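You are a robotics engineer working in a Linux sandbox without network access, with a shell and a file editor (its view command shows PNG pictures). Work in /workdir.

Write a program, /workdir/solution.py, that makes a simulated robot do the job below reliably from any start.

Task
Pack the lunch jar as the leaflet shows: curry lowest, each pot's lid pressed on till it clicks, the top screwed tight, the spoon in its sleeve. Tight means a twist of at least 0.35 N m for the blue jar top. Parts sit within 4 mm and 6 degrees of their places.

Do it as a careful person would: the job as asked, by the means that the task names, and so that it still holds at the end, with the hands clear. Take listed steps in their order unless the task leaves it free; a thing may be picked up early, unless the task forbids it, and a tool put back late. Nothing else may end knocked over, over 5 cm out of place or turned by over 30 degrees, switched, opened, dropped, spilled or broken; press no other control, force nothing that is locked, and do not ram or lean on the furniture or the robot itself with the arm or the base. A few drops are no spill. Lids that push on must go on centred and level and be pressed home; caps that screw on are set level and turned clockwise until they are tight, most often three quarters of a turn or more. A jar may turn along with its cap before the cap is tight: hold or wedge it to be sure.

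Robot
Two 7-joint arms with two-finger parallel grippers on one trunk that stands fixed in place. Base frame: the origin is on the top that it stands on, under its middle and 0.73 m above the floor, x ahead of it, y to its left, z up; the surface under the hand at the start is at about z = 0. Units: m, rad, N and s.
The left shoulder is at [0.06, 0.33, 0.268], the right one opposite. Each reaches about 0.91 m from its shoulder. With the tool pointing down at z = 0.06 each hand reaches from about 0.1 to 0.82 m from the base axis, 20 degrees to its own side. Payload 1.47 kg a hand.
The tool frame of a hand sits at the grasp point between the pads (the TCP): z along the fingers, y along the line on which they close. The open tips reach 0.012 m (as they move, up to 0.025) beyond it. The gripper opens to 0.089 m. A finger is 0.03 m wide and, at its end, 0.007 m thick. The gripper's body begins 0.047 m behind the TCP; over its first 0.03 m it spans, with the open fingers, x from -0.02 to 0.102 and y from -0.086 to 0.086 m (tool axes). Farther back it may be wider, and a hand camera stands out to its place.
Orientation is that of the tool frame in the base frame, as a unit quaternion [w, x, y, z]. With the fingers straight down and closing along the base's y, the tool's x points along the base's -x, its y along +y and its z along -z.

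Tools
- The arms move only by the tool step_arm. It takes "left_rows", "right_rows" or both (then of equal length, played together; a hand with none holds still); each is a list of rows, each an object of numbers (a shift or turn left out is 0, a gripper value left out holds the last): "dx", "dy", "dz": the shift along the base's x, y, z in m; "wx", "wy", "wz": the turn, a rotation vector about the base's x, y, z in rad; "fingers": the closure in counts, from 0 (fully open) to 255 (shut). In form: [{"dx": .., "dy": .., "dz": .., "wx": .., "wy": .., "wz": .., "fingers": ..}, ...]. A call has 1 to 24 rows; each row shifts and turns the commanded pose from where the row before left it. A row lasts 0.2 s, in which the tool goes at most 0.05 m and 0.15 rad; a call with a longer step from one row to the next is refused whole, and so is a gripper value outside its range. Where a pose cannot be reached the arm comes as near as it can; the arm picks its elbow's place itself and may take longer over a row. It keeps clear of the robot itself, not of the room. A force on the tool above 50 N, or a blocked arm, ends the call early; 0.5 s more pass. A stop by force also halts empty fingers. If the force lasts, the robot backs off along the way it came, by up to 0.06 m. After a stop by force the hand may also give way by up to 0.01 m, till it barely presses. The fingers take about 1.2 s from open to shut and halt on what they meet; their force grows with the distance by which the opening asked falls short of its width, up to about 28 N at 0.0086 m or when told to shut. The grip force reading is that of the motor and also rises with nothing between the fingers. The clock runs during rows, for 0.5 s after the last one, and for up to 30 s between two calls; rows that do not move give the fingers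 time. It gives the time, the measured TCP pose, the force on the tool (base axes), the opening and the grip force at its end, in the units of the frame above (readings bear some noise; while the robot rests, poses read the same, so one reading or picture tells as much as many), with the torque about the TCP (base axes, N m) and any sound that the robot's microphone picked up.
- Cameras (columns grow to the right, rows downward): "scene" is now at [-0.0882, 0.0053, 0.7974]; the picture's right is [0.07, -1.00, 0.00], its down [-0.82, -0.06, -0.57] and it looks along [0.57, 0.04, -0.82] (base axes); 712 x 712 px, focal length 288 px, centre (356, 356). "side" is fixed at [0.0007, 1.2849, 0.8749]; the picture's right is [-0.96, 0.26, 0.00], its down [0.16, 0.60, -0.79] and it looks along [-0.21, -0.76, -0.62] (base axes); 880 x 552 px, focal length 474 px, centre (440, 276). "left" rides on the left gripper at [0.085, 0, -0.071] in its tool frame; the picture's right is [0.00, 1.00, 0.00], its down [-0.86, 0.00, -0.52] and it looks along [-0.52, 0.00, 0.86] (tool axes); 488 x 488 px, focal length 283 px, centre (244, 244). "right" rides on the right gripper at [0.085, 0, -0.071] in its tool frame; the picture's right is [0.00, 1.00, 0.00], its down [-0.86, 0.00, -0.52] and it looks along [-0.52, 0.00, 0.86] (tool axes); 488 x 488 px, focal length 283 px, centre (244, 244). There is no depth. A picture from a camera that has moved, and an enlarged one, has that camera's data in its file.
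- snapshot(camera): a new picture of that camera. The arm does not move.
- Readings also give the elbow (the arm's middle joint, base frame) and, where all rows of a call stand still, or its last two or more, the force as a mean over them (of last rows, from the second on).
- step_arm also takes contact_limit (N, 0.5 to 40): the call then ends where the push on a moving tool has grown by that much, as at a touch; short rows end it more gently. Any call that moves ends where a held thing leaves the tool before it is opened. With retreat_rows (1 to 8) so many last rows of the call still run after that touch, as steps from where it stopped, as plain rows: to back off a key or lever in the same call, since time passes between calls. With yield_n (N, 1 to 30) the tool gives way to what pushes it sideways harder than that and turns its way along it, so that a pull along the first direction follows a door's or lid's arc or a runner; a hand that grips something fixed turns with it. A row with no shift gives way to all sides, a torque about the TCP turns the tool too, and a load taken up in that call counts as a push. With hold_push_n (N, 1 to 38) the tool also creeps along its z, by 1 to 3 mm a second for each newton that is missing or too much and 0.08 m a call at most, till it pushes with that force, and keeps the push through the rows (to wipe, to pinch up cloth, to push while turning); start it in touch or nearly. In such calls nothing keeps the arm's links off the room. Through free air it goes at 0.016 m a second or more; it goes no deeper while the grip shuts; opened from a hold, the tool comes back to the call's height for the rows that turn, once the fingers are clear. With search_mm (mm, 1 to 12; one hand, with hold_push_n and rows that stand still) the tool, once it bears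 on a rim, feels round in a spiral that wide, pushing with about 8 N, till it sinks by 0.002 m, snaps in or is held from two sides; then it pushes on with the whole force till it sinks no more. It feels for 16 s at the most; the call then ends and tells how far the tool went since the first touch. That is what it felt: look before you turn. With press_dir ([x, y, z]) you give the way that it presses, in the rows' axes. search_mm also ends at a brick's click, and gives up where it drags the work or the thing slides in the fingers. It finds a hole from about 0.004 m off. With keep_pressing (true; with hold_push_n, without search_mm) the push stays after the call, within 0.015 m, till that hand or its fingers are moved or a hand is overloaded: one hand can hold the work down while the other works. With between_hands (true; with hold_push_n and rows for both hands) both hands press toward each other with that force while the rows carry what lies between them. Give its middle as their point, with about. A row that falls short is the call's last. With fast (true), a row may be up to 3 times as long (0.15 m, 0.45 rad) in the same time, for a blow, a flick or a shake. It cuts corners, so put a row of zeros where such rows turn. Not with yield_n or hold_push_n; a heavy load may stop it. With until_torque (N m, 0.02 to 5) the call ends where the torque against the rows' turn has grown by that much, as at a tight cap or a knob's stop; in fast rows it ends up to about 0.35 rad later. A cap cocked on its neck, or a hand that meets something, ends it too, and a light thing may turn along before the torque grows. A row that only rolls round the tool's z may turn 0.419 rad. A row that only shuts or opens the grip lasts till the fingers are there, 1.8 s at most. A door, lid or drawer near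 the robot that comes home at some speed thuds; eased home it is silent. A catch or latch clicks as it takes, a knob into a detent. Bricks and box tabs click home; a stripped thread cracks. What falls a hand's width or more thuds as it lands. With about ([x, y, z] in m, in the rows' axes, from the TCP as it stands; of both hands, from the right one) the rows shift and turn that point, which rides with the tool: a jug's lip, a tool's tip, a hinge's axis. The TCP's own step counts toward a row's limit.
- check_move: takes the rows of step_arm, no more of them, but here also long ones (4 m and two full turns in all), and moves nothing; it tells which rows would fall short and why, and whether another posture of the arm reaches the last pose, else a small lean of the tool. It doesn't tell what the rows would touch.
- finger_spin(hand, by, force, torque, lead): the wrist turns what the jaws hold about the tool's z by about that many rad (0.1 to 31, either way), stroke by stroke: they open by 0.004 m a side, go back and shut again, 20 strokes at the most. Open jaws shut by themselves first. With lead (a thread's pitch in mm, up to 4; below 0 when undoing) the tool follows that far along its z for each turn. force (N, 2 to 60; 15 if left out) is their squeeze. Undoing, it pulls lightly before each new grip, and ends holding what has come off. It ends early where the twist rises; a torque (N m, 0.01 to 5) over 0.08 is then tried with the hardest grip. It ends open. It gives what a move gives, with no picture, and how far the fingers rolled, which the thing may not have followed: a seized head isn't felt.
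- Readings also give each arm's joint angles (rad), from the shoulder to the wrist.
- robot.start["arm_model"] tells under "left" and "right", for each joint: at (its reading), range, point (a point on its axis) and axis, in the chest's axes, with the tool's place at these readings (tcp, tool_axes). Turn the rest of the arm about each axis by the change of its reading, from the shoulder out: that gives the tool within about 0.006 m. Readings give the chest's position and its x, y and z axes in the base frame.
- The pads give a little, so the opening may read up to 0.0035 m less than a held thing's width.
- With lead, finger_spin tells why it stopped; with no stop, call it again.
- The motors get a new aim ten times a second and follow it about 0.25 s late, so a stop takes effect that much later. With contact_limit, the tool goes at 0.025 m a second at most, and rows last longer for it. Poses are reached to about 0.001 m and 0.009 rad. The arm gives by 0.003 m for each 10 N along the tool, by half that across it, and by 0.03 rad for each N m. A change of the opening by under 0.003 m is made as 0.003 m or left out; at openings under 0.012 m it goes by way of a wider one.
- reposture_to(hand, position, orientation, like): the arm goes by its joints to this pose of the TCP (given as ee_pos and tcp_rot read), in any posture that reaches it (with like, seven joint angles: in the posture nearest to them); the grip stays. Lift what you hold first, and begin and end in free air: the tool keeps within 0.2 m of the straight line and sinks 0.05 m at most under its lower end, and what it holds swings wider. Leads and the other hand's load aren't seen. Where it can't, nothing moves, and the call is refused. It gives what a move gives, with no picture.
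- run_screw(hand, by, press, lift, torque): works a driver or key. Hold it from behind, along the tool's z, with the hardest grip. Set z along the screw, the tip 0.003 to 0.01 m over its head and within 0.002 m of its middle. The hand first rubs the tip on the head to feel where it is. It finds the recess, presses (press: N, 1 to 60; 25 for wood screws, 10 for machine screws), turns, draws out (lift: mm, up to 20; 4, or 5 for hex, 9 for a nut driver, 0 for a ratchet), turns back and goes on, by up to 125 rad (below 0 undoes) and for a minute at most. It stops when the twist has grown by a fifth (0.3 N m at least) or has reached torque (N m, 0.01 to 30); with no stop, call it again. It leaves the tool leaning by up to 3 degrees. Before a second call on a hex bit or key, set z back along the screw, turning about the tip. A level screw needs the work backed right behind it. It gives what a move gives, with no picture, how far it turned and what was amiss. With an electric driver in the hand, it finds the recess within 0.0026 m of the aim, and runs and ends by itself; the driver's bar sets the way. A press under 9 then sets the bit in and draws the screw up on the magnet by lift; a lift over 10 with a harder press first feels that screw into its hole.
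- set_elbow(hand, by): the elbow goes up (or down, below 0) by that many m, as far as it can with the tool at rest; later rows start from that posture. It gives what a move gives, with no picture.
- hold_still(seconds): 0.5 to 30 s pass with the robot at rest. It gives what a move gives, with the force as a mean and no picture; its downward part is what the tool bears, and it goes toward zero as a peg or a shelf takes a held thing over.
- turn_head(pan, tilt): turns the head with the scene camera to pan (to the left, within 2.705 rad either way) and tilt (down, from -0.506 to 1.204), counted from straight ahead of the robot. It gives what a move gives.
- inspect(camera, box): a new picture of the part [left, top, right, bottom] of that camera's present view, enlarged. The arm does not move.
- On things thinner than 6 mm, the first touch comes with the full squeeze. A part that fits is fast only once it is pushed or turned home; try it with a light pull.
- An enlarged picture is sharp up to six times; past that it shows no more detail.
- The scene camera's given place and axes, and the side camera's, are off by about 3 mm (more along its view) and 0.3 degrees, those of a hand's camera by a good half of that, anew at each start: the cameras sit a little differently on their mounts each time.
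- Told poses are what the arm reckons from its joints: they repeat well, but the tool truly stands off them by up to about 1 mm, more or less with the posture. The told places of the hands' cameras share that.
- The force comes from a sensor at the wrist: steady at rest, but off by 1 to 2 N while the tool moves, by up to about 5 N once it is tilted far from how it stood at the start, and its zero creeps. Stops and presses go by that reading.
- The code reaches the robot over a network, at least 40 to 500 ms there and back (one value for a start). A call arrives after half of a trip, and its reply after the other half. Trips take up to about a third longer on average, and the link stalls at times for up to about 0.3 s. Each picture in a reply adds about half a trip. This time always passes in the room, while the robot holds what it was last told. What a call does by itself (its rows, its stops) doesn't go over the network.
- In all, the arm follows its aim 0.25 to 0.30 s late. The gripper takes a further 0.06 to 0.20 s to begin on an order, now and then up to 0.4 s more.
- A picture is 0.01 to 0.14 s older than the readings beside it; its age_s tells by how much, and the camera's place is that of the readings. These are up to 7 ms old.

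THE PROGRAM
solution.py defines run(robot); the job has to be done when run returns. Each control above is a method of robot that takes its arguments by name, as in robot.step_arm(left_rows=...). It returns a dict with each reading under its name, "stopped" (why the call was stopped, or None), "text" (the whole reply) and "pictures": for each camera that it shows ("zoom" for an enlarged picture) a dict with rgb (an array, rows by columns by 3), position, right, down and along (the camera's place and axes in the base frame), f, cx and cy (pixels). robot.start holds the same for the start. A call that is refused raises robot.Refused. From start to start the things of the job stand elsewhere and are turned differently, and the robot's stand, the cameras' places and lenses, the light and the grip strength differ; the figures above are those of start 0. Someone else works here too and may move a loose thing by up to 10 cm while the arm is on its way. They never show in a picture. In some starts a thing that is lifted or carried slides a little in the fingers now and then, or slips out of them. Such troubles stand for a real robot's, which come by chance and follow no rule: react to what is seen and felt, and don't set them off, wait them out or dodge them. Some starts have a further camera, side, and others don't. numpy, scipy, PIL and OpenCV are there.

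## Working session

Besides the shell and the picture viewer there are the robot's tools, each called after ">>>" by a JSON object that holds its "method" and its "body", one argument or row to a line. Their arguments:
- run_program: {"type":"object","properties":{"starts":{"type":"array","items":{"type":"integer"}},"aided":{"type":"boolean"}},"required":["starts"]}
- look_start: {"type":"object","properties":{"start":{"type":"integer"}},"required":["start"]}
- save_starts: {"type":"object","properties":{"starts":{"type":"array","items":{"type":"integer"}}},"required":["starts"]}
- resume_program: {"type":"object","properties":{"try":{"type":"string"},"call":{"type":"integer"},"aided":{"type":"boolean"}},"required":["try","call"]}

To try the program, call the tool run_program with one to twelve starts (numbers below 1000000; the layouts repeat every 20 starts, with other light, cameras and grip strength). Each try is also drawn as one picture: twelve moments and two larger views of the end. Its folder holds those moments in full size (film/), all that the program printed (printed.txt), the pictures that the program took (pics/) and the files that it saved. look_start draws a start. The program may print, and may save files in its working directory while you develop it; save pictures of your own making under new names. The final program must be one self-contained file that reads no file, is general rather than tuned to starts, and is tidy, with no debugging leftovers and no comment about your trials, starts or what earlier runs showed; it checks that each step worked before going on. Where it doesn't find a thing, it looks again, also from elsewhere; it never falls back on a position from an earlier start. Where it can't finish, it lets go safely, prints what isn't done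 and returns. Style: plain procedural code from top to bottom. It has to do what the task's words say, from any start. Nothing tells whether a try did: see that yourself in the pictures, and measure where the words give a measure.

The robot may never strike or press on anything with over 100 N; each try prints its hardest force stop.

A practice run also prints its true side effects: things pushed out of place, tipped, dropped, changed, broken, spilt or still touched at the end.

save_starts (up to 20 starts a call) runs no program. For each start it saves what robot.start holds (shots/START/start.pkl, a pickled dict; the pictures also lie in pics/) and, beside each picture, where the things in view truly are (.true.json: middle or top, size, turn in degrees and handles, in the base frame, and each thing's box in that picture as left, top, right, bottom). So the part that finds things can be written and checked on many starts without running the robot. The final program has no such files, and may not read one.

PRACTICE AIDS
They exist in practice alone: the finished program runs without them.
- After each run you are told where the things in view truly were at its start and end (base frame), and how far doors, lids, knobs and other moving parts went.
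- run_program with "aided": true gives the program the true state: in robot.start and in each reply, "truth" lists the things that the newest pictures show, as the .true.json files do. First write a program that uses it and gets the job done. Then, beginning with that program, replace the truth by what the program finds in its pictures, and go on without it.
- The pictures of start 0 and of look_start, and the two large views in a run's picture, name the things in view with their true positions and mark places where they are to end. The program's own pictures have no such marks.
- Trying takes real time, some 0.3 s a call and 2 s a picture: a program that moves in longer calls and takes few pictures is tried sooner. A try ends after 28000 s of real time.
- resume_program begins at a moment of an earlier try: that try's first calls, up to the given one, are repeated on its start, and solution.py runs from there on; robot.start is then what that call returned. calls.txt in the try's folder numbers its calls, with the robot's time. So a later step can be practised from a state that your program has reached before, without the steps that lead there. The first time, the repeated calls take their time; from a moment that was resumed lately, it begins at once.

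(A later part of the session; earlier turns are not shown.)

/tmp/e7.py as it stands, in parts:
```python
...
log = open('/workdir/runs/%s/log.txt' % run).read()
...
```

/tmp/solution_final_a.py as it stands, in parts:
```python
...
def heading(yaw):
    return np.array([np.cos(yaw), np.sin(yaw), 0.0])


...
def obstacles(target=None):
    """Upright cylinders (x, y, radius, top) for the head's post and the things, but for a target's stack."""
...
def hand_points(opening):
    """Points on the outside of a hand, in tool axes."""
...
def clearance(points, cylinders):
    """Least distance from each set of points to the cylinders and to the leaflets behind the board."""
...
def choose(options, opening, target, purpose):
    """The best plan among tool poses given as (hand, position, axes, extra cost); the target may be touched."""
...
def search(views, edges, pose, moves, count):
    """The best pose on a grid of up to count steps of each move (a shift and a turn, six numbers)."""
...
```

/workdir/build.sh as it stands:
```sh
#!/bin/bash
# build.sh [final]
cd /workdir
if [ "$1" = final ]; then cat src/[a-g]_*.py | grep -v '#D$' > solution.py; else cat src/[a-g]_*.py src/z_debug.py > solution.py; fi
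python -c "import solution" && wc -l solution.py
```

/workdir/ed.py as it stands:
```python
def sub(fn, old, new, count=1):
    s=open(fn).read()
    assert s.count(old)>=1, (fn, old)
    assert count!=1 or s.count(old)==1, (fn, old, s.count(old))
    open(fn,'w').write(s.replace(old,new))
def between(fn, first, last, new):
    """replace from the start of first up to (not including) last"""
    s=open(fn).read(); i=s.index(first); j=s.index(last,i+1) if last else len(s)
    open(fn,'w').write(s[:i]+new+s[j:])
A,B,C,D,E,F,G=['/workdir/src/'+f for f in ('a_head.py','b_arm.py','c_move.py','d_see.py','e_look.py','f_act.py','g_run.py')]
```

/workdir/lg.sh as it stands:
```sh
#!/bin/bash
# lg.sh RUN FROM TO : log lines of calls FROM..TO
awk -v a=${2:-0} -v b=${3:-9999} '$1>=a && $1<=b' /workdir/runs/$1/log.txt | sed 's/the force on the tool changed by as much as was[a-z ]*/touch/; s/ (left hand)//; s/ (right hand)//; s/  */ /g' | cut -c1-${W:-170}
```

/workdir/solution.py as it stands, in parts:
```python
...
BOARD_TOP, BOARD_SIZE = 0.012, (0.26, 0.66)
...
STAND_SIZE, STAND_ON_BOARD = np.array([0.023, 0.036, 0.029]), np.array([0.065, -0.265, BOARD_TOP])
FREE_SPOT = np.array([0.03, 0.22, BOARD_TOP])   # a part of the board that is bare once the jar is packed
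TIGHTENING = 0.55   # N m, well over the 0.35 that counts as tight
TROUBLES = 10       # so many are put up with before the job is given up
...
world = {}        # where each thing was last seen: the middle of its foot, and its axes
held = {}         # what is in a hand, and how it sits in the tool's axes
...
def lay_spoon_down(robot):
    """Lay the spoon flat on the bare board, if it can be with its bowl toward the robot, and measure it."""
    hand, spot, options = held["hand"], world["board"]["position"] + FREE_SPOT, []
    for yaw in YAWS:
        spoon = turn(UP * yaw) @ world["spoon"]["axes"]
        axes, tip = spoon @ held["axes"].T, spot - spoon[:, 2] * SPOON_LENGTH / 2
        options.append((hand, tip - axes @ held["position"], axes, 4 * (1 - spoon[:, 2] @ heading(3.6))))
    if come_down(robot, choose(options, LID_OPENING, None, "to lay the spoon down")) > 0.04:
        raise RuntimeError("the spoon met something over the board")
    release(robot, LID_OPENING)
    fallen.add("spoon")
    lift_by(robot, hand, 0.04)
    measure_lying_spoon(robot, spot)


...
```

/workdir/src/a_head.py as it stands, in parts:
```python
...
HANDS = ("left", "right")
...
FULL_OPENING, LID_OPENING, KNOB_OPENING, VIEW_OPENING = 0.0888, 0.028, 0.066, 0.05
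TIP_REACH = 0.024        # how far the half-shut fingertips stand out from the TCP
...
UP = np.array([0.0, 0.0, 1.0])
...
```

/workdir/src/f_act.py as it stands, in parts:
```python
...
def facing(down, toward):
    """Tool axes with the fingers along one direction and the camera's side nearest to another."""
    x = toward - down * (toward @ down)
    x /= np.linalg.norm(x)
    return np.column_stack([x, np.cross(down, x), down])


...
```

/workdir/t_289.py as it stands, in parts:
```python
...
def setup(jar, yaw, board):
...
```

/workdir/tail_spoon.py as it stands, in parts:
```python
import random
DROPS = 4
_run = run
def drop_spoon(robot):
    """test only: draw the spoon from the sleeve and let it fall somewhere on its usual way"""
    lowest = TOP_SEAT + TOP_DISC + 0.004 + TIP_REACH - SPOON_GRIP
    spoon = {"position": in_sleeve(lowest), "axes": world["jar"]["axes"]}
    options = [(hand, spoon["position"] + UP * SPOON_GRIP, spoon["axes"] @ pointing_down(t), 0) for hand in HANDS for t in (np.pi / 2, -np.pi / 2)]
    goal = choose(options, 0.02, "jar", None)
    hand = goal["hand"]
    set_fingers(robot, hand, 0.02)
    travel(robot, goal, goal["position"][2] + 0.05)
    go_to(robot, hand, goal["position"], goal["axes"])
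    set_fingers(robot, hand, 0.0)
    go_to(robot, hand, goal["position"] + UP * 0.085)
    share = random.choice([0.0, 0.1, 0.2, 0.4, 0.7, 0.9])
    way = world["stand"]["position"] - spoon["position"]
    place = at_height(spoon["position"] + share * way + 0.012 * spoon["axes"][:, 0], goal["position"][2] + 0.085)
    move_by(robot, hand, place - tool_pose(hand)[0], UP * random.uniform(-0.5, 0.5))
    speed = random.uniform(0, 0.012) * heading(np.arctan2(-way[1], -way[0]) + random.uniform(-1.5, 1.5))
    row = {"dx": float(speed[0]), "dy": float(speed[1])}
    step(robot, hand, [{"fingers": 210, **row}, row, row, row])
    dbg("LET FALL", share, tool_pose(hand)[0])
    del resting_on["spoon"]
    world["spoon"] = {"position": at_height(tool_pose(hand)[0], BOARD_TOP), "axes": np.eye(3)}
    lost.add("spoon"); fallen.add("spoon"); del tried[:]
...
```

```bash
cd /workdir && cat t_289.py | head -40; for s in 300 305 308; do grep lying runs/057_start$s/log.txt | tail -1; done; W=140 ./lg.sh 057_start309 590 879 | grep -E "plan to (pick|lay|hold)|TROUBLE|lying|down" | head -50
```

```text
exec(open('rp.py').read())
start=pickle.load(open('/workdir/shots/0/start.pkl','rb'))
def setup(jar, yaw, board):
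    start_afresh(type('R',(),{'start':start}))
    for h in HANDS: readings[h+'_joint angles']=list(np.append(PARKED,0))
    for name in ROUND_THINGS:
        world[name] = {'position': np.array([*jar, BOARD_TOP]), 'axes': np.eye(3)}
    world['jar']['axes'] = turn(UP * np.radians(yaw))
    for c in ORDER:
        note_seated(c + ' lid'); note_seated(c + ' pot'); fastened.add(c + ' lid')
    note_seated('top'); fastened.add('top'); world['top']['position'][2] = BOARD_TOP + TOP_SEAT
    b = {'position': np.array([*board, 0.0]), 'axes': np.eye(3)}
    world['board'] = {**b, 'back': board[0] + BOARD_SIZE[0] / 2 + 0.03}
    world['stand'] = {'position': b['position'] + STAND_ON_BOARD, 'axes': turn(-UP * np.pi / 2)}
if __name__=='__main__':
    setup((0.2655,0.099),-91,(0.3,0.1))
    views=[]
    for n in ('333_left','335_left'):
        j=json.load(open('runs/054_start289/pics/%s.json'%n)); j['rgb']=np.array(Image.open('runs/054_start289/pics/%s.png'%n).convert('RGB'))
        views.append(prepare(j))
    spoon=fit_lying_spoon(views,np.array([.363,.051,0]),.08); print(fmt(spoon), spoon['axes'][:,2])
    along = spoon["axes"][:, 2]
    over = turn(UP * np.pi * (along[2] < -0.02))
    world["spoon"] = {"position": spoon["position"] - UP * 0.002, "axes": lying(np.arctan2(along[1], along[0])) @ over}
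    tip, along, options = world["spoon"]["position"], world["spoon"]["axes"][:, 2], []
    for lean in (0.0, 0.25, -0.25, 0.55, -0.55):
        axes = facing(along * np.sin(lean) - UP * np.cos(lean), -along)
        corner = axes @ [-0.015 * np.sign(lean), 0.0, TIP_REACH]
        options += [(hand, tip + along * station - corner, axes, 12 * abs(lean) + 30 * abs(station - 0.035))
                    for hand in HANDS for station in (0.015, 0.035, 0.06)]
    for k in range(4):
        goal = choose(options, LID_OPENING, "spoon", "to pick up the spoon")
        P=goal['position']+hand_points(LID_OPENING)@goal['axes'].T
        print(goal['position'], 'room %.4f'%clearance(P[None],obstacles('spoon'))[0], 'top axis in tool', (world['top']['position']+UP*TOP_DISC-goal['position'])@goal['axes'])
810 1511s lying [ 0.2822 -0.1003  0.0142] yaw 45.9 tilt 89.0 score 1.08 slope -1.0 | err [ 0.4 -0.1 -3. ] true yaw 48 tilt 89
581 1069s lying [ 0.3289 -0.1481  0.0131] yaw -42.4 tilt 87.9 score 1.14 slope 2.1 | err [ 0.2  0.6 -0.5] true yaw -42 tilt 89
523 968s lying [ 0.3224 -0.1059  0.0149] yaw -48.1 tilt 88.3 score 1.19 slope 1.7 | err [-0.1 -1.   0.8] true yaw -49 tilt 89
615 1264s lying [ 0.1588 -0.0109 0.0019] yaw 70.4 tilt 88.5 score 1.04 slope 1.5 | err [ 0.1 -0.1 -0.5] true yaw 70 tilt 89
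615 1264s plan to pick up the spoon right 4.1 [ 1.28 -0.09 0. 2.87 0. 0.36 0.05] tilt 0
619 1280s down [0.0001 0.0002 0.0107] [-0.3, -0.3, 0.2]
622 1284s TROUBLE the fingers did not close on the spoon
641 1310s TROUBLE the left hand has no clear way
667 1351s lying [ 0.1587 -0.0107 0.0024] yaw 69.8 tilt 88.2 score 1.04 slope 1.8 | err [0. 0.1 0.4] true yaw 70 tilt 89
667 1351s plan to pick up the spoon right 4.8 [ 1.27 -0.03 0. 2.79 0. 0.38 0.05] tilt 0
671 1367s down [ 0.0001 -0.0004 0.0115] [-0.2, -0.4, 0.6]
672 1368s TROUBLE the fingers met something at the spoon
691 1394s TROUBLE the left hand has no clear way
717 1437s lying [ 0.1588 -0.0107 0.0024] yaw 70.3 tilt 88.4 score 1.04 slope 1.6 | err [0.1 0.1 0.2] true yaw 70 tilt 89
717 1437s plan to pick up the spoon left 6.0 [ 0.28 0.31 1. 2.53 -0.55 0.51 -0.17] tilt 0
723 1459s down [-0.0005 -0.0003 0.0036] [-0.6, 0.8, 1.1]
726 1463s TROUBLE the fingers did not close on the spoon
745 1490s TROUBLE the left hand has no clear way
768 1524s TROUBLE the left hand has no clear way
790 1559s lying [ 0.1593 -0.0108 0.0018] yaw 70.1 tilt 88.0 score 1.04 slope 2.0 | err [ 0.5 -0. 0.1] true yaw 70 tilt 89
790 1559s plan to pick up the spoon left 6.6 [ 0.47 0.15 0.8 2.62 -0.26 0.43 -0.41] tilt 0
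796 1579s down [0.0005 0.0001 0.0118] [0.3, 1.1, 1.3]
797 1580s TROUBLE the fingers met something at the spoon
823 1624s lying [ 0.1593 -0.0107 0.0027] yaw 70.0 tilt 88.6 score 1.05 slope 1.4 | err [0.5 0.2 0.2] true yaw 70 tilt 89
823 1624s plan to pick up the spoon right 8.2 [ 1.27 -0.02 0. 2.71 0.02 0.66 0.03] tilt 13
828 1646s down [ 0.0002 -0. -0.0004] [0.0, -0.3, -0.2]
830 1649s plan to lay the spoon down right 6.2 [1.11 0.96 0. 1.17 0.25 0.94 1.84] tilt 13
834 1666s down [0.0005 0.0003 0.0017] [0.0, -0.3, 0.2]
844 1684s lying [0.369 0.2743 0.0143] yaw -49.6 tilt 88.2 score 1.14 slope 1.8 | err [-0.1 0.4 0.4] true yaw -50 tilt 89
844 1684s plan to pick up the spoon left 0.7 [ 0.09 -0.18 0. 2.91 -0. 0.42 -0.79] tilt 0
848 1702s down [-0. -0.0001 -0.0006] [0.1, 1.2, 1.5]
850 1705s plan to hold the spoon upright left 0.6 [ 0.74 -0.43 -0.2 2.84 2.51 0.91 0.33] tilt 90
```

```bash
cd /workdir && ./build.sh >/dev/null && cat > t_room.py <<'E'
exec(open('t_289.py').read().split("if __name__")[0])
def dbg(*a): pass
cases=[((0.265,0.001),-91,(0.3,0.0),(0.2822,-0.1003),45.9),((0.316,-0.048),-92,(0.35,-0.05),(0.3289,-0.1481),-42.4+180),((0.316,0.003),-91,(0.35,0.0),(0.3224,-0.1059),-48.1+180)]
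for jar,yaw,board,tip,sy in cases:
    setup(jar,yaw,board)
    along=heading(np.radians(sy)); tip=np.array([*tip,0.012])
    print('mid',tip+0.064*along)
    for leans in ((0.55,-0.55),(0.7,-0.7),(0.85,-0.85),(1.0,-1.0)):
        options=[]
        for side in (1,-1):
            for lean in leans:
                axes = facing(along * np.sin(lean) - UP * np.cos(lean), side * along)
                lowest = axes @ [-0.015 * side * np.sign(lean), 0.0, TIP_REACH]
                options += [(hand, tip + along * station - lowest, axes, 12 * abs(lean) + 30 * abs(station - 0.04)) for hand in HANDS for station in (0.015, 0.04, 0.06)]
        try:
            g=choose(options,LID_OPENING,'spoon',None)
            P=g['position']+hand_points(LID_OPENING)@g['axes'].T
            print(leans,g['hand'],round(g['cost'],1),g['joints'].round(2),'room %.4f'%clearance(P[None],obstacles('spoon'))[0],'lowest %.3f'%np.sort(P[:,2])[4], g['position'].round(3))
        except RuntimeError as e: print(leans,e)
E
python t_room.py
```

```text
mid [ 0.3267 -0.0543  0.012 ]Traceback (most recent call last):
  File "/workdir/t_room.py", line 16, in <module>
    g=choose(options,LID_OPENING,'spoon',None)
  File "<string>", line 331, in choose
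  File "<string>", line 233, in obstacles
  File "<string>", line 225, in lies_under
KeyError: 'spoon'
```

```bash
cd /workdir && sed -i "s/    print('mid',tip+0.064\*along)/    world['spoon']={'position':tip,'axes':lying(np.radians(sy))}; print('mid',tip+0.064*along)/" t_room.py && python t_room.py
```

```text
mid [ 0.3267 -0.0543  0.012 ]
(0.55, -0.55) no hand has room to look
(0.7, -0.7) no hand has room to look
(0.85, -0.85) no hand has room to look
(1.0, -1.0) no hand has room to look
mid [ 0.2816 -0.1049  0.012 ]
(0.55, -0.55) no hand has room to look
(0.7, -0.7) no hand has room to look
(0.85, -0.85) no hand has room to look
(1.0, -1.0) no hand has room to look
mid [ 0.2797 -0.0583  0.012 ]
(0.55, -0.55) no hand has room to look
(0.7, -0.7) no hand has room to look
(0.85, -0.85) no hand has room to look
(1.0, -1.0) no hand has room to look
```

```bash
cd /workdir && python - <<'E'
from ed import *
sub(A,'''FREE_SPOT = np.array([0.03, 0.22, BOARD_TOP])   # a part of the board that is bare once the jar is packed
''','')
sub(F,'''    """Lay the spoon flat on the bare board, if it can be with its bowl toward the robot, and measure it."""
    hand, spot, options = held["hand"], world["board"]["position"] + FREE_SPOT, []
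''','''    """Lay the spoon flat to the left of the jar, if it can be with its bowl toward the robot, and measure it."""
    spot = np.array([world["board"]["position"][0] + 0.03, world["jar"]["position"][1] + 0.18, BOARD_TOP])
    hand, options = held["hand"], []
''')
E
./build.sh && sed -i 's/^DROPS = 4/DROPS = 3/; s/random.choice(\[0.0, 0.1, 0.2, 0.4, 0.7, 0.9\])/random.choice([0.2, 0.3, 0.4, 0.7, 0.9])/' tail_spoon.py && cat tail_spoon.py >> solution.py && python -c "import solution"; W=140 ./lg.sh 057_start311 285 641 | grep -E "plan to (pick|lay|hold)|TROUBLE|REFUSED" | cut -c1-120 | head -30
```

```text
1578 solution.py
310 571s plan to pick up the spoon right 0.2 [0.57 0.18 0. 2.46 0. 0.5 1.03] tilt 0
316 590s plan to lay the spoon down right 3.7 [ 1.06 1.07 0. 0.94 -0.01 1.13 1. ] tilt 0
316 590s TROUBLE the right hand cannot reach so far
320 594s plan to lay the spoon down right 6.0 [1.05 0.95 0. 1.17 0. 1.03 2.03] tilt 0
334 629s plan to pick up the spoon left 0.4 [ 0.21 -0.01 0. 2.72 -0. 0.44 -0.77] tilt 0
340 650s plan to hold the spoon upright left 1.6 [ 0.81 -0.09 -0.6 2.56 1.7 1.4 0.64] tilt 90
381 729s REFUSED reposture_to it found no way there; nothing moved
381 729s REFUSED reposture_to it found no way there; nothing moved
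381 729s REFUSED reposture_to it found no way there; nothing moved
381 729s TROUBLE reposture_to was refused: it found no way there; nothing moved
404 766s plan to pick up the spoon right 1.0 [0.53 0.05 0. 2.64 0. 0.45 0.87] tilt 0
410 786s plan to lay the spoon down right 2.8 [ 1.08 1.01 0. 1.06 -0. 1.07 0.9 ] tilt 0
426 823s plan to pick up the spoon left 0.2 [ 0.14 0.01 0. 2.69 -0. 0.44 0.33] tilt 0
432 843s plan to hold the spoon upright left 1.2 [ 0.2 -0.08 0. 2.56 1.73 1.45 0.65] tilt 90
493 951s plan to pick up the spoon right 11.1 [ 0.39 0.28 0.2 2.71 -0.35 -0.38 0.01] tilt 32
500 980s plan to lay the spoon down right 2.9 [ 1.13 0.78 0. 1.6 -0.83 0.49 1.42] tilt 31
514 1015s plan to pick up the spoon left 0.2 [ 0.12 0.01 0. 2.7 -0. 0.43 0.53] tilt 0
520 1035s plan to hold the spoon upright left 1.2 [ 0.19 -0.08 0. 2.56 1.72 1.45 0.66] tilt 90
582 1154s plan to pick up the spoon right 3.0 [0.71 0.24 0. 2.37 0. 0.53 0.52] tilt 0
588 1173s plan to lay the spoon down right 3.6 [1.06 1.08 0. 0.93 0.01 1.13 0.86] tilt 0
588 1173s TROUBLE the right hand cannot reach so far
592 1177s plan to lay the spoon down right 5.5 [1.05 0.94 0. 1.18 0. 1.01 1.9 ] tilt 0
606 1212s plan to pick up the spoon left 0.3 [ 0.21 -0.01 0. 2.71 -0. 0.44 -0.64] tilt 0
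612 1233s plan to hold the spoon upright left 1.3 [ 0.2 -0.08 0. 2.56 1.73 1.45 0.65] tilt 90
```

```bash
cd /workdir && python - <<'E'
from ed import *
sub(F,'''    """Lay the spoon flat to the left of the jar, if it can be with its bowl toward the robot, and measure it."""
    spot = np.array([world["board"]["position"][0] + 0.03, world["jar"]["position"][1] + 0.18, BOARD_TOP])
    hand, options = held["hand"], []
''','''    """Lay the spoon flat where both hands reach, if it can be with its bowl toward the robot, and measure it."""
    hand, jar_y, options = held["hand"], world["jar"]["position"][1], []
    spot = np.array([world["board"]["position"][0] + 0.03, jar_y + (0.18 if jar_y < 0.02 else -0.18), BOARD_TOP])
''')
E
./build.sh && cat tail_spoon.py >> solution.py && python -c "import solution"
```

```text
1578 solution.py
```

>>> {"method": "run_program", "body": {
  "starts": [302,305,308,309,311,304],
  "aided": true
}}

```text
start 302: the program ran to its end; ended at 1056 s after 541 calls; force stops 0; side effects: none; picture: runs/058_start302/film.png
truly, at the start (base frame, m): lunch jar middle [0.315, 0.043, 0.064], turned -90.0 degrees; yellow curry pot middle [0.285, 0.175, 0.032], turned -90.0 degrees; green rice pot middle [0.442, 0.078, 0.03], turned -24.0 degrees; red relish pot middle [0.285, -0.095, 0.025], turned -90.0 degrees; lunch spoon middle [0.415, -0.214, 0.076], turned -90.0 degrees; yellow pot lid middle [0.23, 0.286, 0.019], turned -170.0 degrees; green pot lid middle [0.457, 0.282, 0.019], turned 90.0 degrees; red pot lid middle [0.207, -0.223, 0.016], turned -79.0 degrees; blue jar top middle [0.439, -0.121, 0.039], turned -171.0 degrees; hand mill leaflet middle [0.627, -0.17, 0.133], turned -90.0 degrees; beech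 board middle [0.35, 0.05, 0.021], turned -90.0 degrees; lunch jar leaflet middle [0.629, 0.314, 0.133], turned -90.0 degrees
truly, at the end (base frame, m): lunch jar middle [0.315, 0.045, 0.064], turned -92.0 degrees; yellow curry pot middle [0.316, 0.052, 0.04], turned -92.0 degrees; green rice pot middle [0.316, 0.051, 0.082], turned -152.0 degrees; red relish pot middle [0.316, 0.051, 0.117], turned -94.0 degrees; lunch spoon middle [0.313, -0.009, 0.088], turned -91.0 degrees; green pot lid middle [0.316, 0.051, 0.097], turned -92.0 degrees; red pot lid middle [0.316, 0.051, 0.127], turned -93.0 degrees; blue jar top middle [0.315, 0.052, 0.131], turned -141.0 degrees

start 305: the program ran to its end; ended at 1295 s after 612 calls; force stops 0; side effects: none; picture: runs/058_start305/film.png
truly, at the start (base frame, m): lunch jar middle [0.315, -0.057, 0.064], turned -90.0 degrees; yellow curry pot middle [0.285, 0.075, 0.032], turned -90.0 degrees; green rice pot middle [0.448, -0.055, 0.03], turned -158.0 degrees; red relish pot middle [0.285, -0.195, 0.025], turned -90.0 degrees; lunch spoon middle [0.415, -0.314, 0.076], turned -90.0 degrees; yellow pot lid middle [0.319, 0.247, 0.019], turned -19.0 degrees; green pot lid middle [0.444, 0.274, 0.019], turned 91.0 degrees; red pot lid middle [0.306, -0.352, 0.019], turned -147.0 degrees; blue jar top middle [0.415, -0.195, 0.039], turned -90.0 degrees; hand mill leaflet middle [0.627, -0.27, 0.133], turned -90.0 degrees; beech board middle [0.35, -0.05, 0.021], turned -90.0 degrees; lunch jar leaflet middle [0.627, 0.214, 0.133], turned -92.0 degrees
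truly, at the end (base frame, m): lunch jar middle [0.312, -0.062, 0.064], turned -90.0 degrees; yellow curry pot middle [0.313, -0.055, 0.04], turned -90.0 degrees; green rice pot middle [0.313, -0.055, 0.082], turned 142.0 degrees; red relish pot middle [0.313, -0.054, 0.117], turned -61.0 degrees; lunch spoon middle [0.312, -0.113, 0.088], turned -90.0 degrees; yellow pot lid middle [0.313, -0.055, 0.057], turned 90.0 degrees; green pot lid middle [0.313, -0.055, 0.097], turned 90.0 degrees; red pot lid middle [0.313, -0.054, 0.127], turned 90.0 degrees; blue jar top middle [0.312, -0.055, 0.131], turned -21.0 degrees
Trouble: the green lid slipped from the fingers
Trouble: the red lid slipped from the fingers
Trouble: the red lid is not where it was
Trouble: the top caught on the jar's rim

start 308: the program ran to its end; ended at 1129 s after 545 calls; force stops 0; side effects: none; picture: runs/058_start308/film.png
truly, at the start (base frame, m): lunch jar middle [0.315, -0.007, 0.064], turned -90.0 degrees; yellow curry pot middle [0.285, 0.125, 0.032], turned -90.0 degrees; green rice pot middle [0.451, 0.082, 0.03], turned -156.0 degrees; red relish pot middle [0.289, -0.168, 0.025], turned 164.0 degrees; lunch spoon middle [0.415, -0.264, 0.076], turned -90.0 degrees; yellow pot lid middle [0.278, 0.265, 0.019], turned -100.0 degrees; green pot lid middle [0.457, 0.286, 0.019], turned 162.0 degrees; red pot lid middle [0.26, -0.293, 0.019], turned -81.0 degrees; blue jar top middle [0.45, -0.064, 0.039], turned 93.0 degrees; hand mill leaflet middle [0.627, -0.22, 0.133], turned -90.0 degrees; beech board middle [0.35, 0.0, 0.021], turned -90.0 degrees; lunch jar leaflet middle [0.627, 0.22, 0.133], turned -90.0 degrees
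truly, at the end (base frame, m): lunch jar middle [0.315, -0.006, 0.064], turned -91.0 degrees; yellow curry pot middle [0.314, 0.002, 0.04], turned -91.0 degrees; green rice pot middle [0.316, 0.001, 0.082], turned 173.0 degrees; red relish pot middle [0.315, 0.001, 0.117], turned 133.0 degrees; lunch spoon middle [0.314, -0.059, 0.088], turned -91.0 degrees; yellow pot lid middle [0.314, 0.002, 0.057], turned -91.0 degrees; green pot lid middle [0.316, 0.001, 0.097], turned 88.0 degrees; red pot lid middle [0.315, 0.001, 0.127], turned -91.0 degrees; blue jar top middle [0.315, 0.001, 0.131], turned 128.0 degrees
Trouble: the fingers met something at the red lid

start 309: the program ran to its end; ended at 1136 s after 619 calls; force stops 0; side effects: none; picture: runs/058_start309/film.png
truly, at the start (base frame, m): lunch jar middle [0.265, 0.093, 0.064], turned -90.0 degrees; yellow curry pot middle [0.235, 0.225, 0.032], turned -90.0 degrees; green rice pot middle [0.4, 0.202, 0.03], turned -145.0 degrees; red relish pot middle [0.235, -0.045, 0.025], turned -90.0 degrees; lunch spoon middle [0.365, -0.164, 0.076], turned -90.0 degrees; yellow pot lid middle [0.201, 0.408, 0.019], turned -54.0 degrees; green pot lid middle [0.341, 0.417, 0.019], turned -61.0 degrees; red pot lid middle [0.272, -0.182, 0.019], turned -69.0 degrees; blue jar top middle [0.365, -0.045, 0.039], turned -90.0 degrees; hand mill leaflet middle [0.577, -0.12, 0.133], turned -90.0 degrees; lunch jar leaflet middle [0.577, 0.32, 0.133], turned -90.0 degrees; beech board middle [0.3, 0.1, 0.021], turned -90.0 degrees
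truly, at the end (base frame, m): lunch jar middle [0.267, 0.092, 0.064], turned -94.0 degrees; yellow curry pot middle [0.268, 0.1, 0.04], turned -64.0 degrees; green rice pot middle [0.268, 0.099, 0.083], turned -119.0 degrees; red relish pot middle [0.268, 0.099, 0.12], turned -124.0 degrees; lunch spoon middle [0.4, -0.139, 0.015], turned -11.0 degrees; yellow pot lid middle [0.268, 0.1, 0.058], turned 86.0 degrees; green pot lid middle [0.268, 0.099, 0.1], turned -94.0 degrees; red pot lid middle [0.268, 0.099, 0.13], turned -94.0 degrees; blue jar top middle [0.268, 0.099, 0.131], turned -63.0 degrees
Trouble: no hand has room to pick up the spoon
Trouble: no hand has room to pick up the spoon
Trouble: no hand has room to pick up the spoon
Trouble: no hand has room to pick up the spoon
Trouble: no hand has room to pick up the spoon
Trouble: no hand has room to pick up the spoon
Trouble: no hand has room to pick up the spoon
Trouble: no hand has room to pick up the spoon
Trouble: no hand has room to pick up the spoon
Trouble: no hand has room to pick up the spoon
Not done: put the spoon in its sleeve

start 311: the program ran to its end; ended at 993 s after 544 calls; force stops 0; side effects: none; picture: runs/058_start311/film.png
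truly, at the start (base frame, m): lunch jar middle [0.338, 0.064, 0.064], turned 8.0 degrees; yellow curry pot middle [0.289, 0.185, 0.032], turned -90.0 degrees; green rice pot middle [0.419, 0.184, 0.03], turned -90.0 degrees; red relish pot middle [0.287, -0.085, 0.025], turned -90.0 degrees; lunch spoon middle [0.416, -0.206, 0.076], turned -90.0 degrees; yellow pot lid middle [0.266, 0.341, 0.019], turned 140.0 degrees; green pot lid middle [0.404, 0.305, 0.019], turned 166.0 degrees; red pot lid middle [0.212, -0.213, 0.017], turned 23.0 degrees; blue jar top middle [0.417, -0.086, 0.039], turned -90.0 degrees; lunch jar leaflet middle [0.625, 0.3, 0.133], turned -88.0 degrees; hand mill leaflet middle [0.627, -0.17, 0.133], turned -90.0 degrees; beech board middle [0.353, 0.059, 0.021], turned -90.0 degrees
truly, at the end (base frame, m): lunch jar middle [0.338, 0.066, 0.064], turned 7.0 degrees; yellow curry pot middle [0.332, 0.065, 0.04], turned 155.0 degrees; green rice pot middle [0.331, 0.065, 0.082], turned -53.0 degrees; red relish pot middle [0.332, 0.064, 0.117], turned -86.0 degrees; lunch spoon middle [0.379, -0.182, 0.015], turned 8.0 degrees; yellow pot lid middle [0.332, 0.065, 0.057], turned -173.0 degrees; green pot lid middle [0.331, 0.065, 0.097], turned -173.0 degrees; red pot lid middle [0.332, 0.064, 0.127], turned 7.0 degrees; blue jar top middle [0.331, 0.065, 0.131], turned -86.0 degrees
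Trouble: the green lid is not where it was
Trouble: no hand has room to pick up the spoon
Trouble: no hand has room to pick up the spoon
Trouble: no hand has room to pick up the spoon
Trouble: no hand has room to pick up the spoon
Trouble: no hand has room to pick up the spoon
Trouble: no hand has room to pick up the spoon
Trouble: no hand has room to pick up the spoon
Trouble: no hand has room to pick up the spoon
Trouble: no hand has room to pick up the spoon
Trouble: no hand has room to pick up the spoon
Not done: put the spoon in its sleeve

start 304: the program crashed; ended at 607 s after 306 calls; force stops 0; side effects: none; picture: runs/058_start304/film.png
truly, at the start (base frame, m): lunch jar middle [0.265, 0.043, 0.064], turned -90.0 degrees; yellow curry pot middle [0.235, 0.175, 0.032], turned -90.0 degrees; green rice pot middle [0.398, 0.194, 0.03], turned -52.0 degrees; red relish pot middle [0.235, -0.095, 0.025], turned -90.0 degrees; lunch spoon middle [0.365, -0.214, 0.076], turned -90.0 degrees; yellow pot lid middle [0.228, 0.311, 0.019], turned 86.0 degrees; green pot lid middle [0.345, 0.334, 0.019], turned 12.0 degrees; red pot lid middle [0.24, -0.253, 0.019], turned -141.0 degrees; blue jar top middle [0.365, -0.095, 0.039], turned -90.0 degrees; lunch jar leaflet middle [0.577, 0.27, 0.133], turned -90.0 degrees; hand mill leaflet middle [0.577, -0.17, 0.133], turned -90.0 degrees; beech board middle [0.3, 0.05, 0.021], turned -90.0 degrees
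truly, at the end (base frame, m): lunch jar middle [0.267, 0.042, 0.064], turned -92.0 degrees; yellow curry pot middle [0.267, 0.05, 0.04], turned -92.0 degrees; green rice pot middle [0.268, 0.049, 0.082], turned -88.0 degrees; red relish pot middle [0.267, 0.049, 0.117], turned -122.0 degrees; lunch spoon middle [0.265, -0.011, 0.088], turned -92.0 degrees; yellow pot lid middle [0.267, 0.05, 0.057], turned 88.0 degrees; green pot lid middle [0.268, 0.049, 0.097], turned -93.0 degrees; red pot lid middle [0.267, 0.049, 0.127], turned 88.0 degrees; blue jar top middle [0.268, 0.049, 0.131], turned -84.0 degrees; beech board middle [0.3, 0.05, 0.021], turned -90.0 degrees; hand mill leaflet middle [0.577, -0.17, 0.133], turned -90.0 degrees; lunch jar leaflet middle [0.577, 0.27, 0.133], turned -90.0 degrees
Trouble: the top slipped from the fingers
Traceback (most recent call last):
  File "solution.py", line 1615, in run
    drop_spoon(robot)
    ~~~~~~~~~~^^^^^^^
  File "solution.py", line 1595, in drop_spoon
    go_to(robot, hand, goal["position"] + UP * 0.085)
    ~~~~~^^^^^^^^^^^^^^^^^^^^^^^^^^^^^^^^^^^^^^^^^^^^
  File "solution.py", line 433, in go_to
    raise RuntimeError(f"the {hand} hand was stopped: {readings['stopped']}")
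RuntimeError: the right hand was stopped: stopped in row 5 (right hand): the held thing left the tool; the commanded pose is now the measured one
```

```bash
cd /workdir && W=165 ./lg.sh 058_start309 60 260 | grep -E "green|snap|weight|short|twist|stroke|felt" | grep -v found | head -50; ls runs/058_start309
```

```text
67 138s weight 3.15
77 159s pot short 0.0 [0.2653 0.1006 0.083 ]
79 162s plan to lift the green lid left 0.7 [-0.29 -0.17 0. 2.88 -0. 0.44 1.8 ] tilt 0
84 171s measure green lid [0.3416 0.4167 0.0117] yaw -61.0 tilt 0.9 score 1.21 moved [ 2.3 3.3 -0.3] | err [ 0.6 -0.2 -0.3] true yaw -61 tilt 0
87 176s measure green lid [0.3416 0.4169 0.012 ] yaw -60.8 tilt 0.4 score 1.14 moved [0. 0.2 0.3] | err [ 0.6 -0. -0. ] true yaw -61 tilt 0
91 184s weight 0.27
92 184s load green lid 0.88 [ 0.2 0.5 28.5] tilt [-0.3 0.6] w 0.014 | err [ 0.2 -0.8 -0.1] true yaw -61 tilt 0
92 184s plan to place the green lid left 0.2 [ 0.36 -0.05 0. 2.64 0.01 0.54 1.4 ] tilt 1
95 190s load green lid 0.98 [ 0.6 0.5 28.4] tilt [-0.2 0.6] w 0.014 | err [ 0.2 -0.6 0.2] true yaw -120 tilt 1
95 190s measure green pot [0.4002 0.2021 0.012 ] yaw 0.0 tilt 0.0 score 0.79 moved [2.1 1.5 0. ] | err [0.2 0.1 0. ] true yaw -145 tilt 0
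98 195s load green lid 0.97 [ 1. 0.4 28.9] tilt [-0.1 0.5] w 0.014 | err [ 0.8 -0.2 -0.1] true yaw -120 tilt 0
98 195s measure green pot [0.4004 0.2021 0.012 ] yaw 0.0 tilt 0.0 score 0.58 moved [0.2 0. 0. ] | err [0.4 0.1 0. ] true yaw -145 tilt 0
99 200s lid short 0.0012
102 204s plan to press the green lid left 0.1 [ 0.36 -0.04 0. 2.63 -0. 0.55 1.41] tilt 0
106 208s measure green lid [0.3996 0.2016 0.0387] yaw 59.8 tilt 0.9 score 1.20 moved [-0.9 -0.5 0.7] | err [-0.3 -0.4 -0.3] true yaw -120 tilt 0
108 212s measure green lid [0.3997 0.2017 0.0392] yaw 59.7 tilt 0.3 score 1.18 moved [0.2 0.1 0.5] | err [-0.2 -0.3 0.2] true yaw -120 tilt 0
109 216s step_arm ['heard: snap', 'stopped in row 12: touch'] [0.4008, 0.2016, 0.0664] [0.3, -0.4, 1.9] 0.028
112 221s plan to lift the green pot left 0.1 [ 0.36 -0.05 0. 2.62 -0. 0.57 1.4 ] tilt 0
116 225s measure green lid [0.4003 0.2015 0.039 ] yaw 60.2 tilt 0.8 score 1.21 moved [ 0.6 -0.3 -0.3] | err [ 0.4 -0.5 -0. ] true yaw -120 tilt 0
119 230s measure green lid [0.4005 0.2015 0.0394] yaw 60.0 tilt 0.6 score 1.15 moved [0.1 0.1 0.4] | err [ 0.5 -0.5 0.4] true yaw -120 tilt 0
123 238s weight 2.8
124 238s load green lid 0.99 [ 0.4 0.6 30.3] tilt [-0.1 0.4] w 0.014 | err [-0. -0.5 0.1] true yaw -120 tilt 0
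124 238s plan to place the green lid left 0.3 [ 0.85 -0.39 0. 2.76 -0.01 0.76 2.42] tilt 0
127 244s load green lid 0.83 [ 0.3 0.5 30.2] tilt [-0.4 0. ] w 0.014 | err [0.4 0.3 0.2] true yaw -90 tilt 1
130 249s load green lid 0.81 [ 0.2 0.7 30.4] tilt [-0.1 0.1] w 0.014 | err [ 0.1 0.1 -0.2] true yaw -90 tilt 0
132 256s pot short 0.0044 [0.2645 0.0995 0.1228]
146 282s weight 0.45
154 297s lid short 0.0013
165 316s step_arm ['heard: snap'] [0.2361, -0.0436, 0.0542] [-0.5, -0.5, 19.6] 0.0268
177 335s weight 1.89
186 351s pot short 0.0054 [0.2654 0.099 0.1539]
205 386s top short 0.0014 [0.2653 0.1 0.1734]
217 412s stroke [0.2646 0.1 0.1699] [0.02, 0.06, 0.07] [-2.0, 2.6, 5.6] 206 [ 1.37 -0.56 -0.5 2.67 -0.31 1. -1.53]
222 426s stroke [0.2652 0.0999 0.1685] [0.05, 0.04, 0.06] [-1.3, 2.1, 5.1] 206 [ 1.27 -0.53 -0.42 2.67 -0.24 0.98 -1.6 ]
227 439s stroke [0.2651 0.0997 0.1659] [0.02, 0.03, 0.07] [-1.7, 1.9, 5.0] 206 [ 1.19 -0.51 -0.34 2.68 -0.2 0.96 -1.64]
232 450s stroke [0.2657 0.0995 0.1649] [-0.03, 0.0, -0.29] [0.5, 0.5, 1.0] 84 [ 0.74 -0.48 0.1 2.69 0.06 0.94 0.29]
237 460s twist [0.2651 0.0992 0.1648] 0.33 [-4.4, 4.2, 12.2]
238 462s twist [0.2655 0.0992 0.1647] 0.36 [-4.8, 4.3, 12.3]
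239 463s twist [0.2656 0.0991 0.1646] 0.45 [-3.5, 5.7, 15.7]
240 465s twist [0.2657 0.099 0.1645] 0.54 [-2.9, 5.5, 15.7]
241 466s twist [0.2659 0.0989 0.1643] 0.46 [-4.3, 7.0, 18.3]
242 468s twist [0.2667 0.0992 0.1645] 0.51 [-4.1, 4.3, 17.4]
243 469s twist [0.267 0.0989 0.1644] 0.59 [-2.5, 5.8, 21.0]
calls.txt
film
film.png
log.txt
pics
pics.pkl
printed.txt
solution.py
```

```bash
cd /workdir && for s in 309 311; do grep -E "LET FALL|RESULT|lying|plan to (pick|lay)" runs/058_start$s/log.txt | awk '!s[$3 $4 $5 $6]++' | cut -c1-130 | head -14; echo; done
```

```text
285 546s LET FALL 0.4 [ 0.2811 -0.0142  0.2534]
310 586s lying [ 0.3032 -0.0965  0.0152] yaw 104.3 tilt 88.1 score 1.17 slope -1.9 | err [ 0.8  0.6 -2.9] true yaw 104 tilt 89
310 586s plan to pick up the spoon right 0.4 [0.86 0.04 0.   2.65 0.   0.45 2.19] tilt 0
316 606s plan to lay the spoon down right 0.3 [ 0.72  0.11  0.    2.55 -0.01  0.48  0.48] tilt 0
329 638s lying [ 0.3901 -0.065   0.0152] yaw -166.4 tilt 87.5 score 1.16 slope -2.5 | err [ 0.  -0.  -3.5] true yaw -166 tilt 89
367 726s RESULT True ([0.265, 0.041, 0.088], -94.0, 2) -94.0
374 740s LET FALL 0.9 [ 0.3595 -0.1315  0.2527]
399 780s lying [ 0.3383 -0.1262  0.0162] yaw -10.4 tilt 87.5 score 1.06 slope -2.5 | err [ 0.9  0.2 -2.5] true yaw -11 tilt 89
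422 816s lying [ 0.3382 -0.1259  0.0159] yaw -11.9 tilt 87.6 score 1.10 slope -2.4 | err [ 0.8  0.4 -2.8] true yaw -11 tilt 89
447 857s lying [ 0.3379 -0.1261  0.0154] yaw -10.5 tilt 87.9 score 1.07 slope -2.1 | err [ 0.5  0.2 -3. ] true yaw -11 tilt 89
470 892s lying [ 0.3378 -0.1261  0.0161] yaw -12.0 tilt 87.4 score 1.11 slope -2.6 | err [ 0.5  0.3 -2.8] true yaw -11 tilt 89
495 934s lying [ 0.3383 -0.1261  0.0152] yaw -12.0 tilt 87.9 score 1.07 slope -2.1 | err [ 1.   0.1 -3.2] true yaw -11 tilt 89
543 1014s lying [ 0.3382 -0.126   0.0155] yaw -10.6 tilt 87.5 score 1.07 slope -2.5 | err [ 0.8  0.1 -3.2] true yaw -11 tilt 89
566 1048s lying [ 0.338  -0.126   0.0154] yaw -12.0 tilt 87.4 score 1.10 slope -2.6 | err [ 0.6  0.3 -3.5] true yaw -11 tilt 89

299 597s LET FALL 0.9 [ 0.456  -0.161   0.2535]
324 636s lying [ 0.4421 -0.174   0.0139] yaw 7.9 tilt 88.7 score 1.11 slope 1.3 | err [-0.3 -0.5 -0.6] true yaw 8 tilt 89
347 673s lying [ 0.442  -0.1732  0.0135] yaw 8.0 tilt 87.7 score 1.18 slope 2.3 | err [-0.3 -0.1  0.1] true yaw 8 tilt 89
372 715s lying [ 0.4424 -0.1741  0.0136] yaw 7.7 tilt 88.3 score 1.10 slope 1.7 | err [ 0.  -0.7 -0.5] true yaw 8 tilt 89
395 750s lying [ 0.4421 -0.1732  0.014 ] yaw 8.0 tilt 88.0 score 1.15 slope 2.0 | err [-0.2 -0.1  0.3] true yaw 8 tilt 89
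420 791s lying [ 0.4422 -0.174   0.0136] yaw 7.7 tilt 88.4 score 1.11 slope 1.6 | err [-0.3 -0.6 -0.6] true yaw 8 tilt 89
443 825s lying [ 0.442  -0.173   0.0136] yaw 7.6 tilt 88.1 score 1.13 slope 1.9 | err [-0.4  0.1 -0.2] true yaw 8 tilt 89
468 868s lying [ 0.4421 -0.1739  0.0134] yaw 8.0 tilt 88.5 score 1.10 slope 1.5 | err [-0.4 -0.5 -0.9] true yaw 8 tilt 89
491 904s lying [ 0.4419 -0.1729  0.0138] yaw 8.2 tilt 87.8 score 1.17 slope 2.2 | err [-0.4 -0.1  0.2] true yaw 8 tilt 89
516 948s lying [ 0.4421 -0.1738  0.0137] yaw 7.4 tilt 88.3 score 1.10 slope 1.7 | err [-0.3 -0.5 -0.4] true yaw 8 tilt 89
539 983s lying [ 0.4417 -0.1729  0.0143] yaw 7.8 tilt 88.1 score 1.17 slope 1.9 | err [-0.6  0.   0.4] true yaw 8 tilt 89
544 992s RESULT False ([0.379, -0.182, 0.015], 8.0, 89) 7.0
```

```bash
cd /workdir && for r in 047 048 051 052 056 057 058; do cat runs/${r}_start*/log.txt 2>/dev/null | grep snap | awk -v r=$r '{t=($0 ~ /touch/); n++; k+=t} END {print r, n, "snaps;", k, "at a touch"}'; done; grep -l "snap.*touch" runs/0{47,48,51,52,56,57,58}_start*/log.txt 2>/dev/null | while read f; do echo $f; grep "snap.*touch" $f | cut -c1-150; done | head -60
```

```text
047 36 snaps; 0 at a touch
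048 27 snaps; 0 at a touch
051 36 snaps; 0 at a touch
052 36 snaps; 0 at a touch
056 36 snaps; 0 at a touch
057 36 snaps; 0 at a touch
058 18 snaps; 0 at a touch
```

```bash
cd /workdir; W=200 ./lg.sh 058_start309 99 123 | grep -v measure; sed -n '99,113p' runs/058_start309/calls.txt | cut -c1-260
```

```text
99 200s step_arm ['stopped in row 15: touch'] [0.399, 0.2016, 0.0681] [0.1, -0.1, 1.2] 0.014
99 200s lid short 0.0012
102 204s plan to press the green lid left 0.1 [ 0.36 -0.04 0. 2.63 -0. 0.55 1.41] tilt 0
109 216s step_arm ['heard: snap', 'stopped in row 12: touch'] [0.4008, 0.2016, 0.0664] [0.3, -0.4, 1.9] 0.028
111 220s step_arm ['stopped in row 3: the held thing left the tool; the commanded pose i'] [0.397, 0.2026, 0.0843] [0.0, -0.1, 0.5] 0.0276
112 221s plan to lift the green pot left 0.1 [ 0.36 -0.05 0. 2.62 -0. 0.57 1.4 ] tilt 0
123 238s weight 2.8
99 200.4 s step_arm
100 201.3 s step_arm
101 202.7 s step_arm
102 204.0 s step_arm
103 205.6 s step_arm
104 206.6 s reposture_to
105 207.5 s step_arm
106 207.7 s snapshot
107 211.7 s step_arm
108 211.9 s snapshot
109 216.2 s step_arm
110 219.1 s step_arm
111 220.2 s step_arm
112 221.3 s step_arm
113 222.8 s step_arm
```

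```bash
cd /workdir && cat > t_snap.py <<'E'
import glob,re,collections
rows=[]
for f in sorted(glob.glob('runs/0[45]*_start*/log.txt')):
    if f[5:8]<'047': continue
    L=open(f).read().split('\n')
    for i,l in enumerate(L):
        if 'snap' in l:
            prev=[x for x in L[max(0,i-6):i] if ' measure ' in x and 'lid' in x]
            nxt=[x for x in L[i+1:i+8] if ' measure ' in x and 'lid' in x]
            def z(x):
                m=re.search(r'measure (\w+) lid \[\s*(\S+)\s+(\S+)\s+(\S+?)\s*\]',x)
                e=re.search(r'err \[\s*(\S+)\s+(\S+)\s+(\S+?)\s*\]',x)
                seat={'yellow':.042,'green':.038,'red':.028}[m.group(1)]
                return m.group(1),(float(m.group(4))-seat)*1000-(float(e.group(3)) if e else 0)
            if prev and nxt:
                rows.append((f[5:17],'stopped' in l,z(prev[-1])[0],round(z(prev[-1])[1],1),round(z(nxt[-1])[1],1),l[l.index("']")+2:][:70]))
print(len(rows),sum(r[1] for r in rows))
import numpy as np
for t in (False,True):
    a=np.array([r[3:5] for r in rows if r[1]==t])
    if len(a): print(t,len(a),'before',np.percentile(a[:,0],[0,10,50,90,100]),'after',np.percentile(a[:,1],[0,10,50,90,100]))
for r in rows:
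    if r[1] or r[4]>0.9: print(r)
E
python t_snap.py | cut -c1-150 | head -50
```

```text
222 14
False 208 before [0.7  1.   1.05 1.6  2.4 ] after [-0.6 -0.2  0.   0.5  1.3]
True 14 before [1.  1.  1.  1.3 1.3] after [0.7  1.   1.   1.27 1.6 ]
('047_start203', False, 'yellow', 2.1, 1.3, ' [0.2853, 0.1731, 0.0673] [-1.0, 1.3, 22.0] 0.0304')
('047_start204', False, 'yellow', 2.4, 1.3, ' [0.2373, 0.1773, 0.0679] [0.3, 1.0, 16.3] 0.0295')
('047_start206', True, 'red', 1.1, 1.6, ' [0.2808, -0.2042, 0.0566] [0.1, -0.6, 0.0] 0.0281')
('047_start211', True, 'red', 1.3, 1.2, ' [0.284, -0.0847, 0.0565] [-0.1, 0.0, -0.3] 0.0279')
('048_start216', True, 'red', 1.3, 1.3, ' [0.2845, -0.0947, 0.0565] [0.3, -0.1, -0.5] 0.0281')
('048_start217', False, 'yellow', 2.0, 1.0, ' [0.2346, 0.1683, 0.0684] [0.8, -0.6, 19.4] 0.0239')
('048_start217', True, 'red', 1.3, 0.7, ' [0.2351, -0.1024, 0.0568] [0.5, -0.2, 0.1] 0.0276')
('051_start239', True, 'green', 1.1, 1.0, ' [0.4504, 0.0143, 0.0664] [0.0, 0.6, 0.0] 0.0281')
('051_start254', False, 'yellow', 2.1, 1.2, ' [0.237, 0.1263, 0.0676] [0.4, -2.6, 21.1] 0.0316')
('052_start270', True, 'red', 1.1, 1.1, ' [0.2904, -0.1769, 0.0561] [0.4, 0.6, 2.2] 0.0279')
('056_start300', True, 'red', 1.0, 1.0, ' [0.2354, -0.144, 0.0565] [0.2, -0.6, -0.2] 0.0281')
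('056_start302', True, 'green', 1.0, 1.0, ' [0.4426, 0.0773, 0.0662] [-0.2, 0.1, 0.0] 0.0281')
('056_start306', True, 'red', 1.0, 1.0, ' [0.2846, -0.2017, 0.0564] [-0.7, 0.6, 0.0] 0.0279')
('057_start303', True, 'green', 1.0, 1.0, ' [0.45, 0.0754, 0.0667] [0.0, 0.2, 0.6] 0.0279')
('057_start307', True, 'yellow', 1.0, 1.0, ' [0.2865, 0.0733, 0.0703] [-0.1, -0.7, 0.3] 0.0279')
('057_start311', True, 'red', 1.0, 1.0, ' [0.2866, -0.0857, 0.0562] [0.2, -0.3, 0.8] 0.028')
('058_start309', True, 'yellow', 1.0, 1.0, ' [0.2362, 0.2255, 0.0706] [0.0, 0.0, 0.4] 0.028')
('058_start309', True, 'green', 1.0, 1.0, ' [0.4008, 0.2016, 0.0664] [0.3, -0.4, 1.9] 0.028')
```

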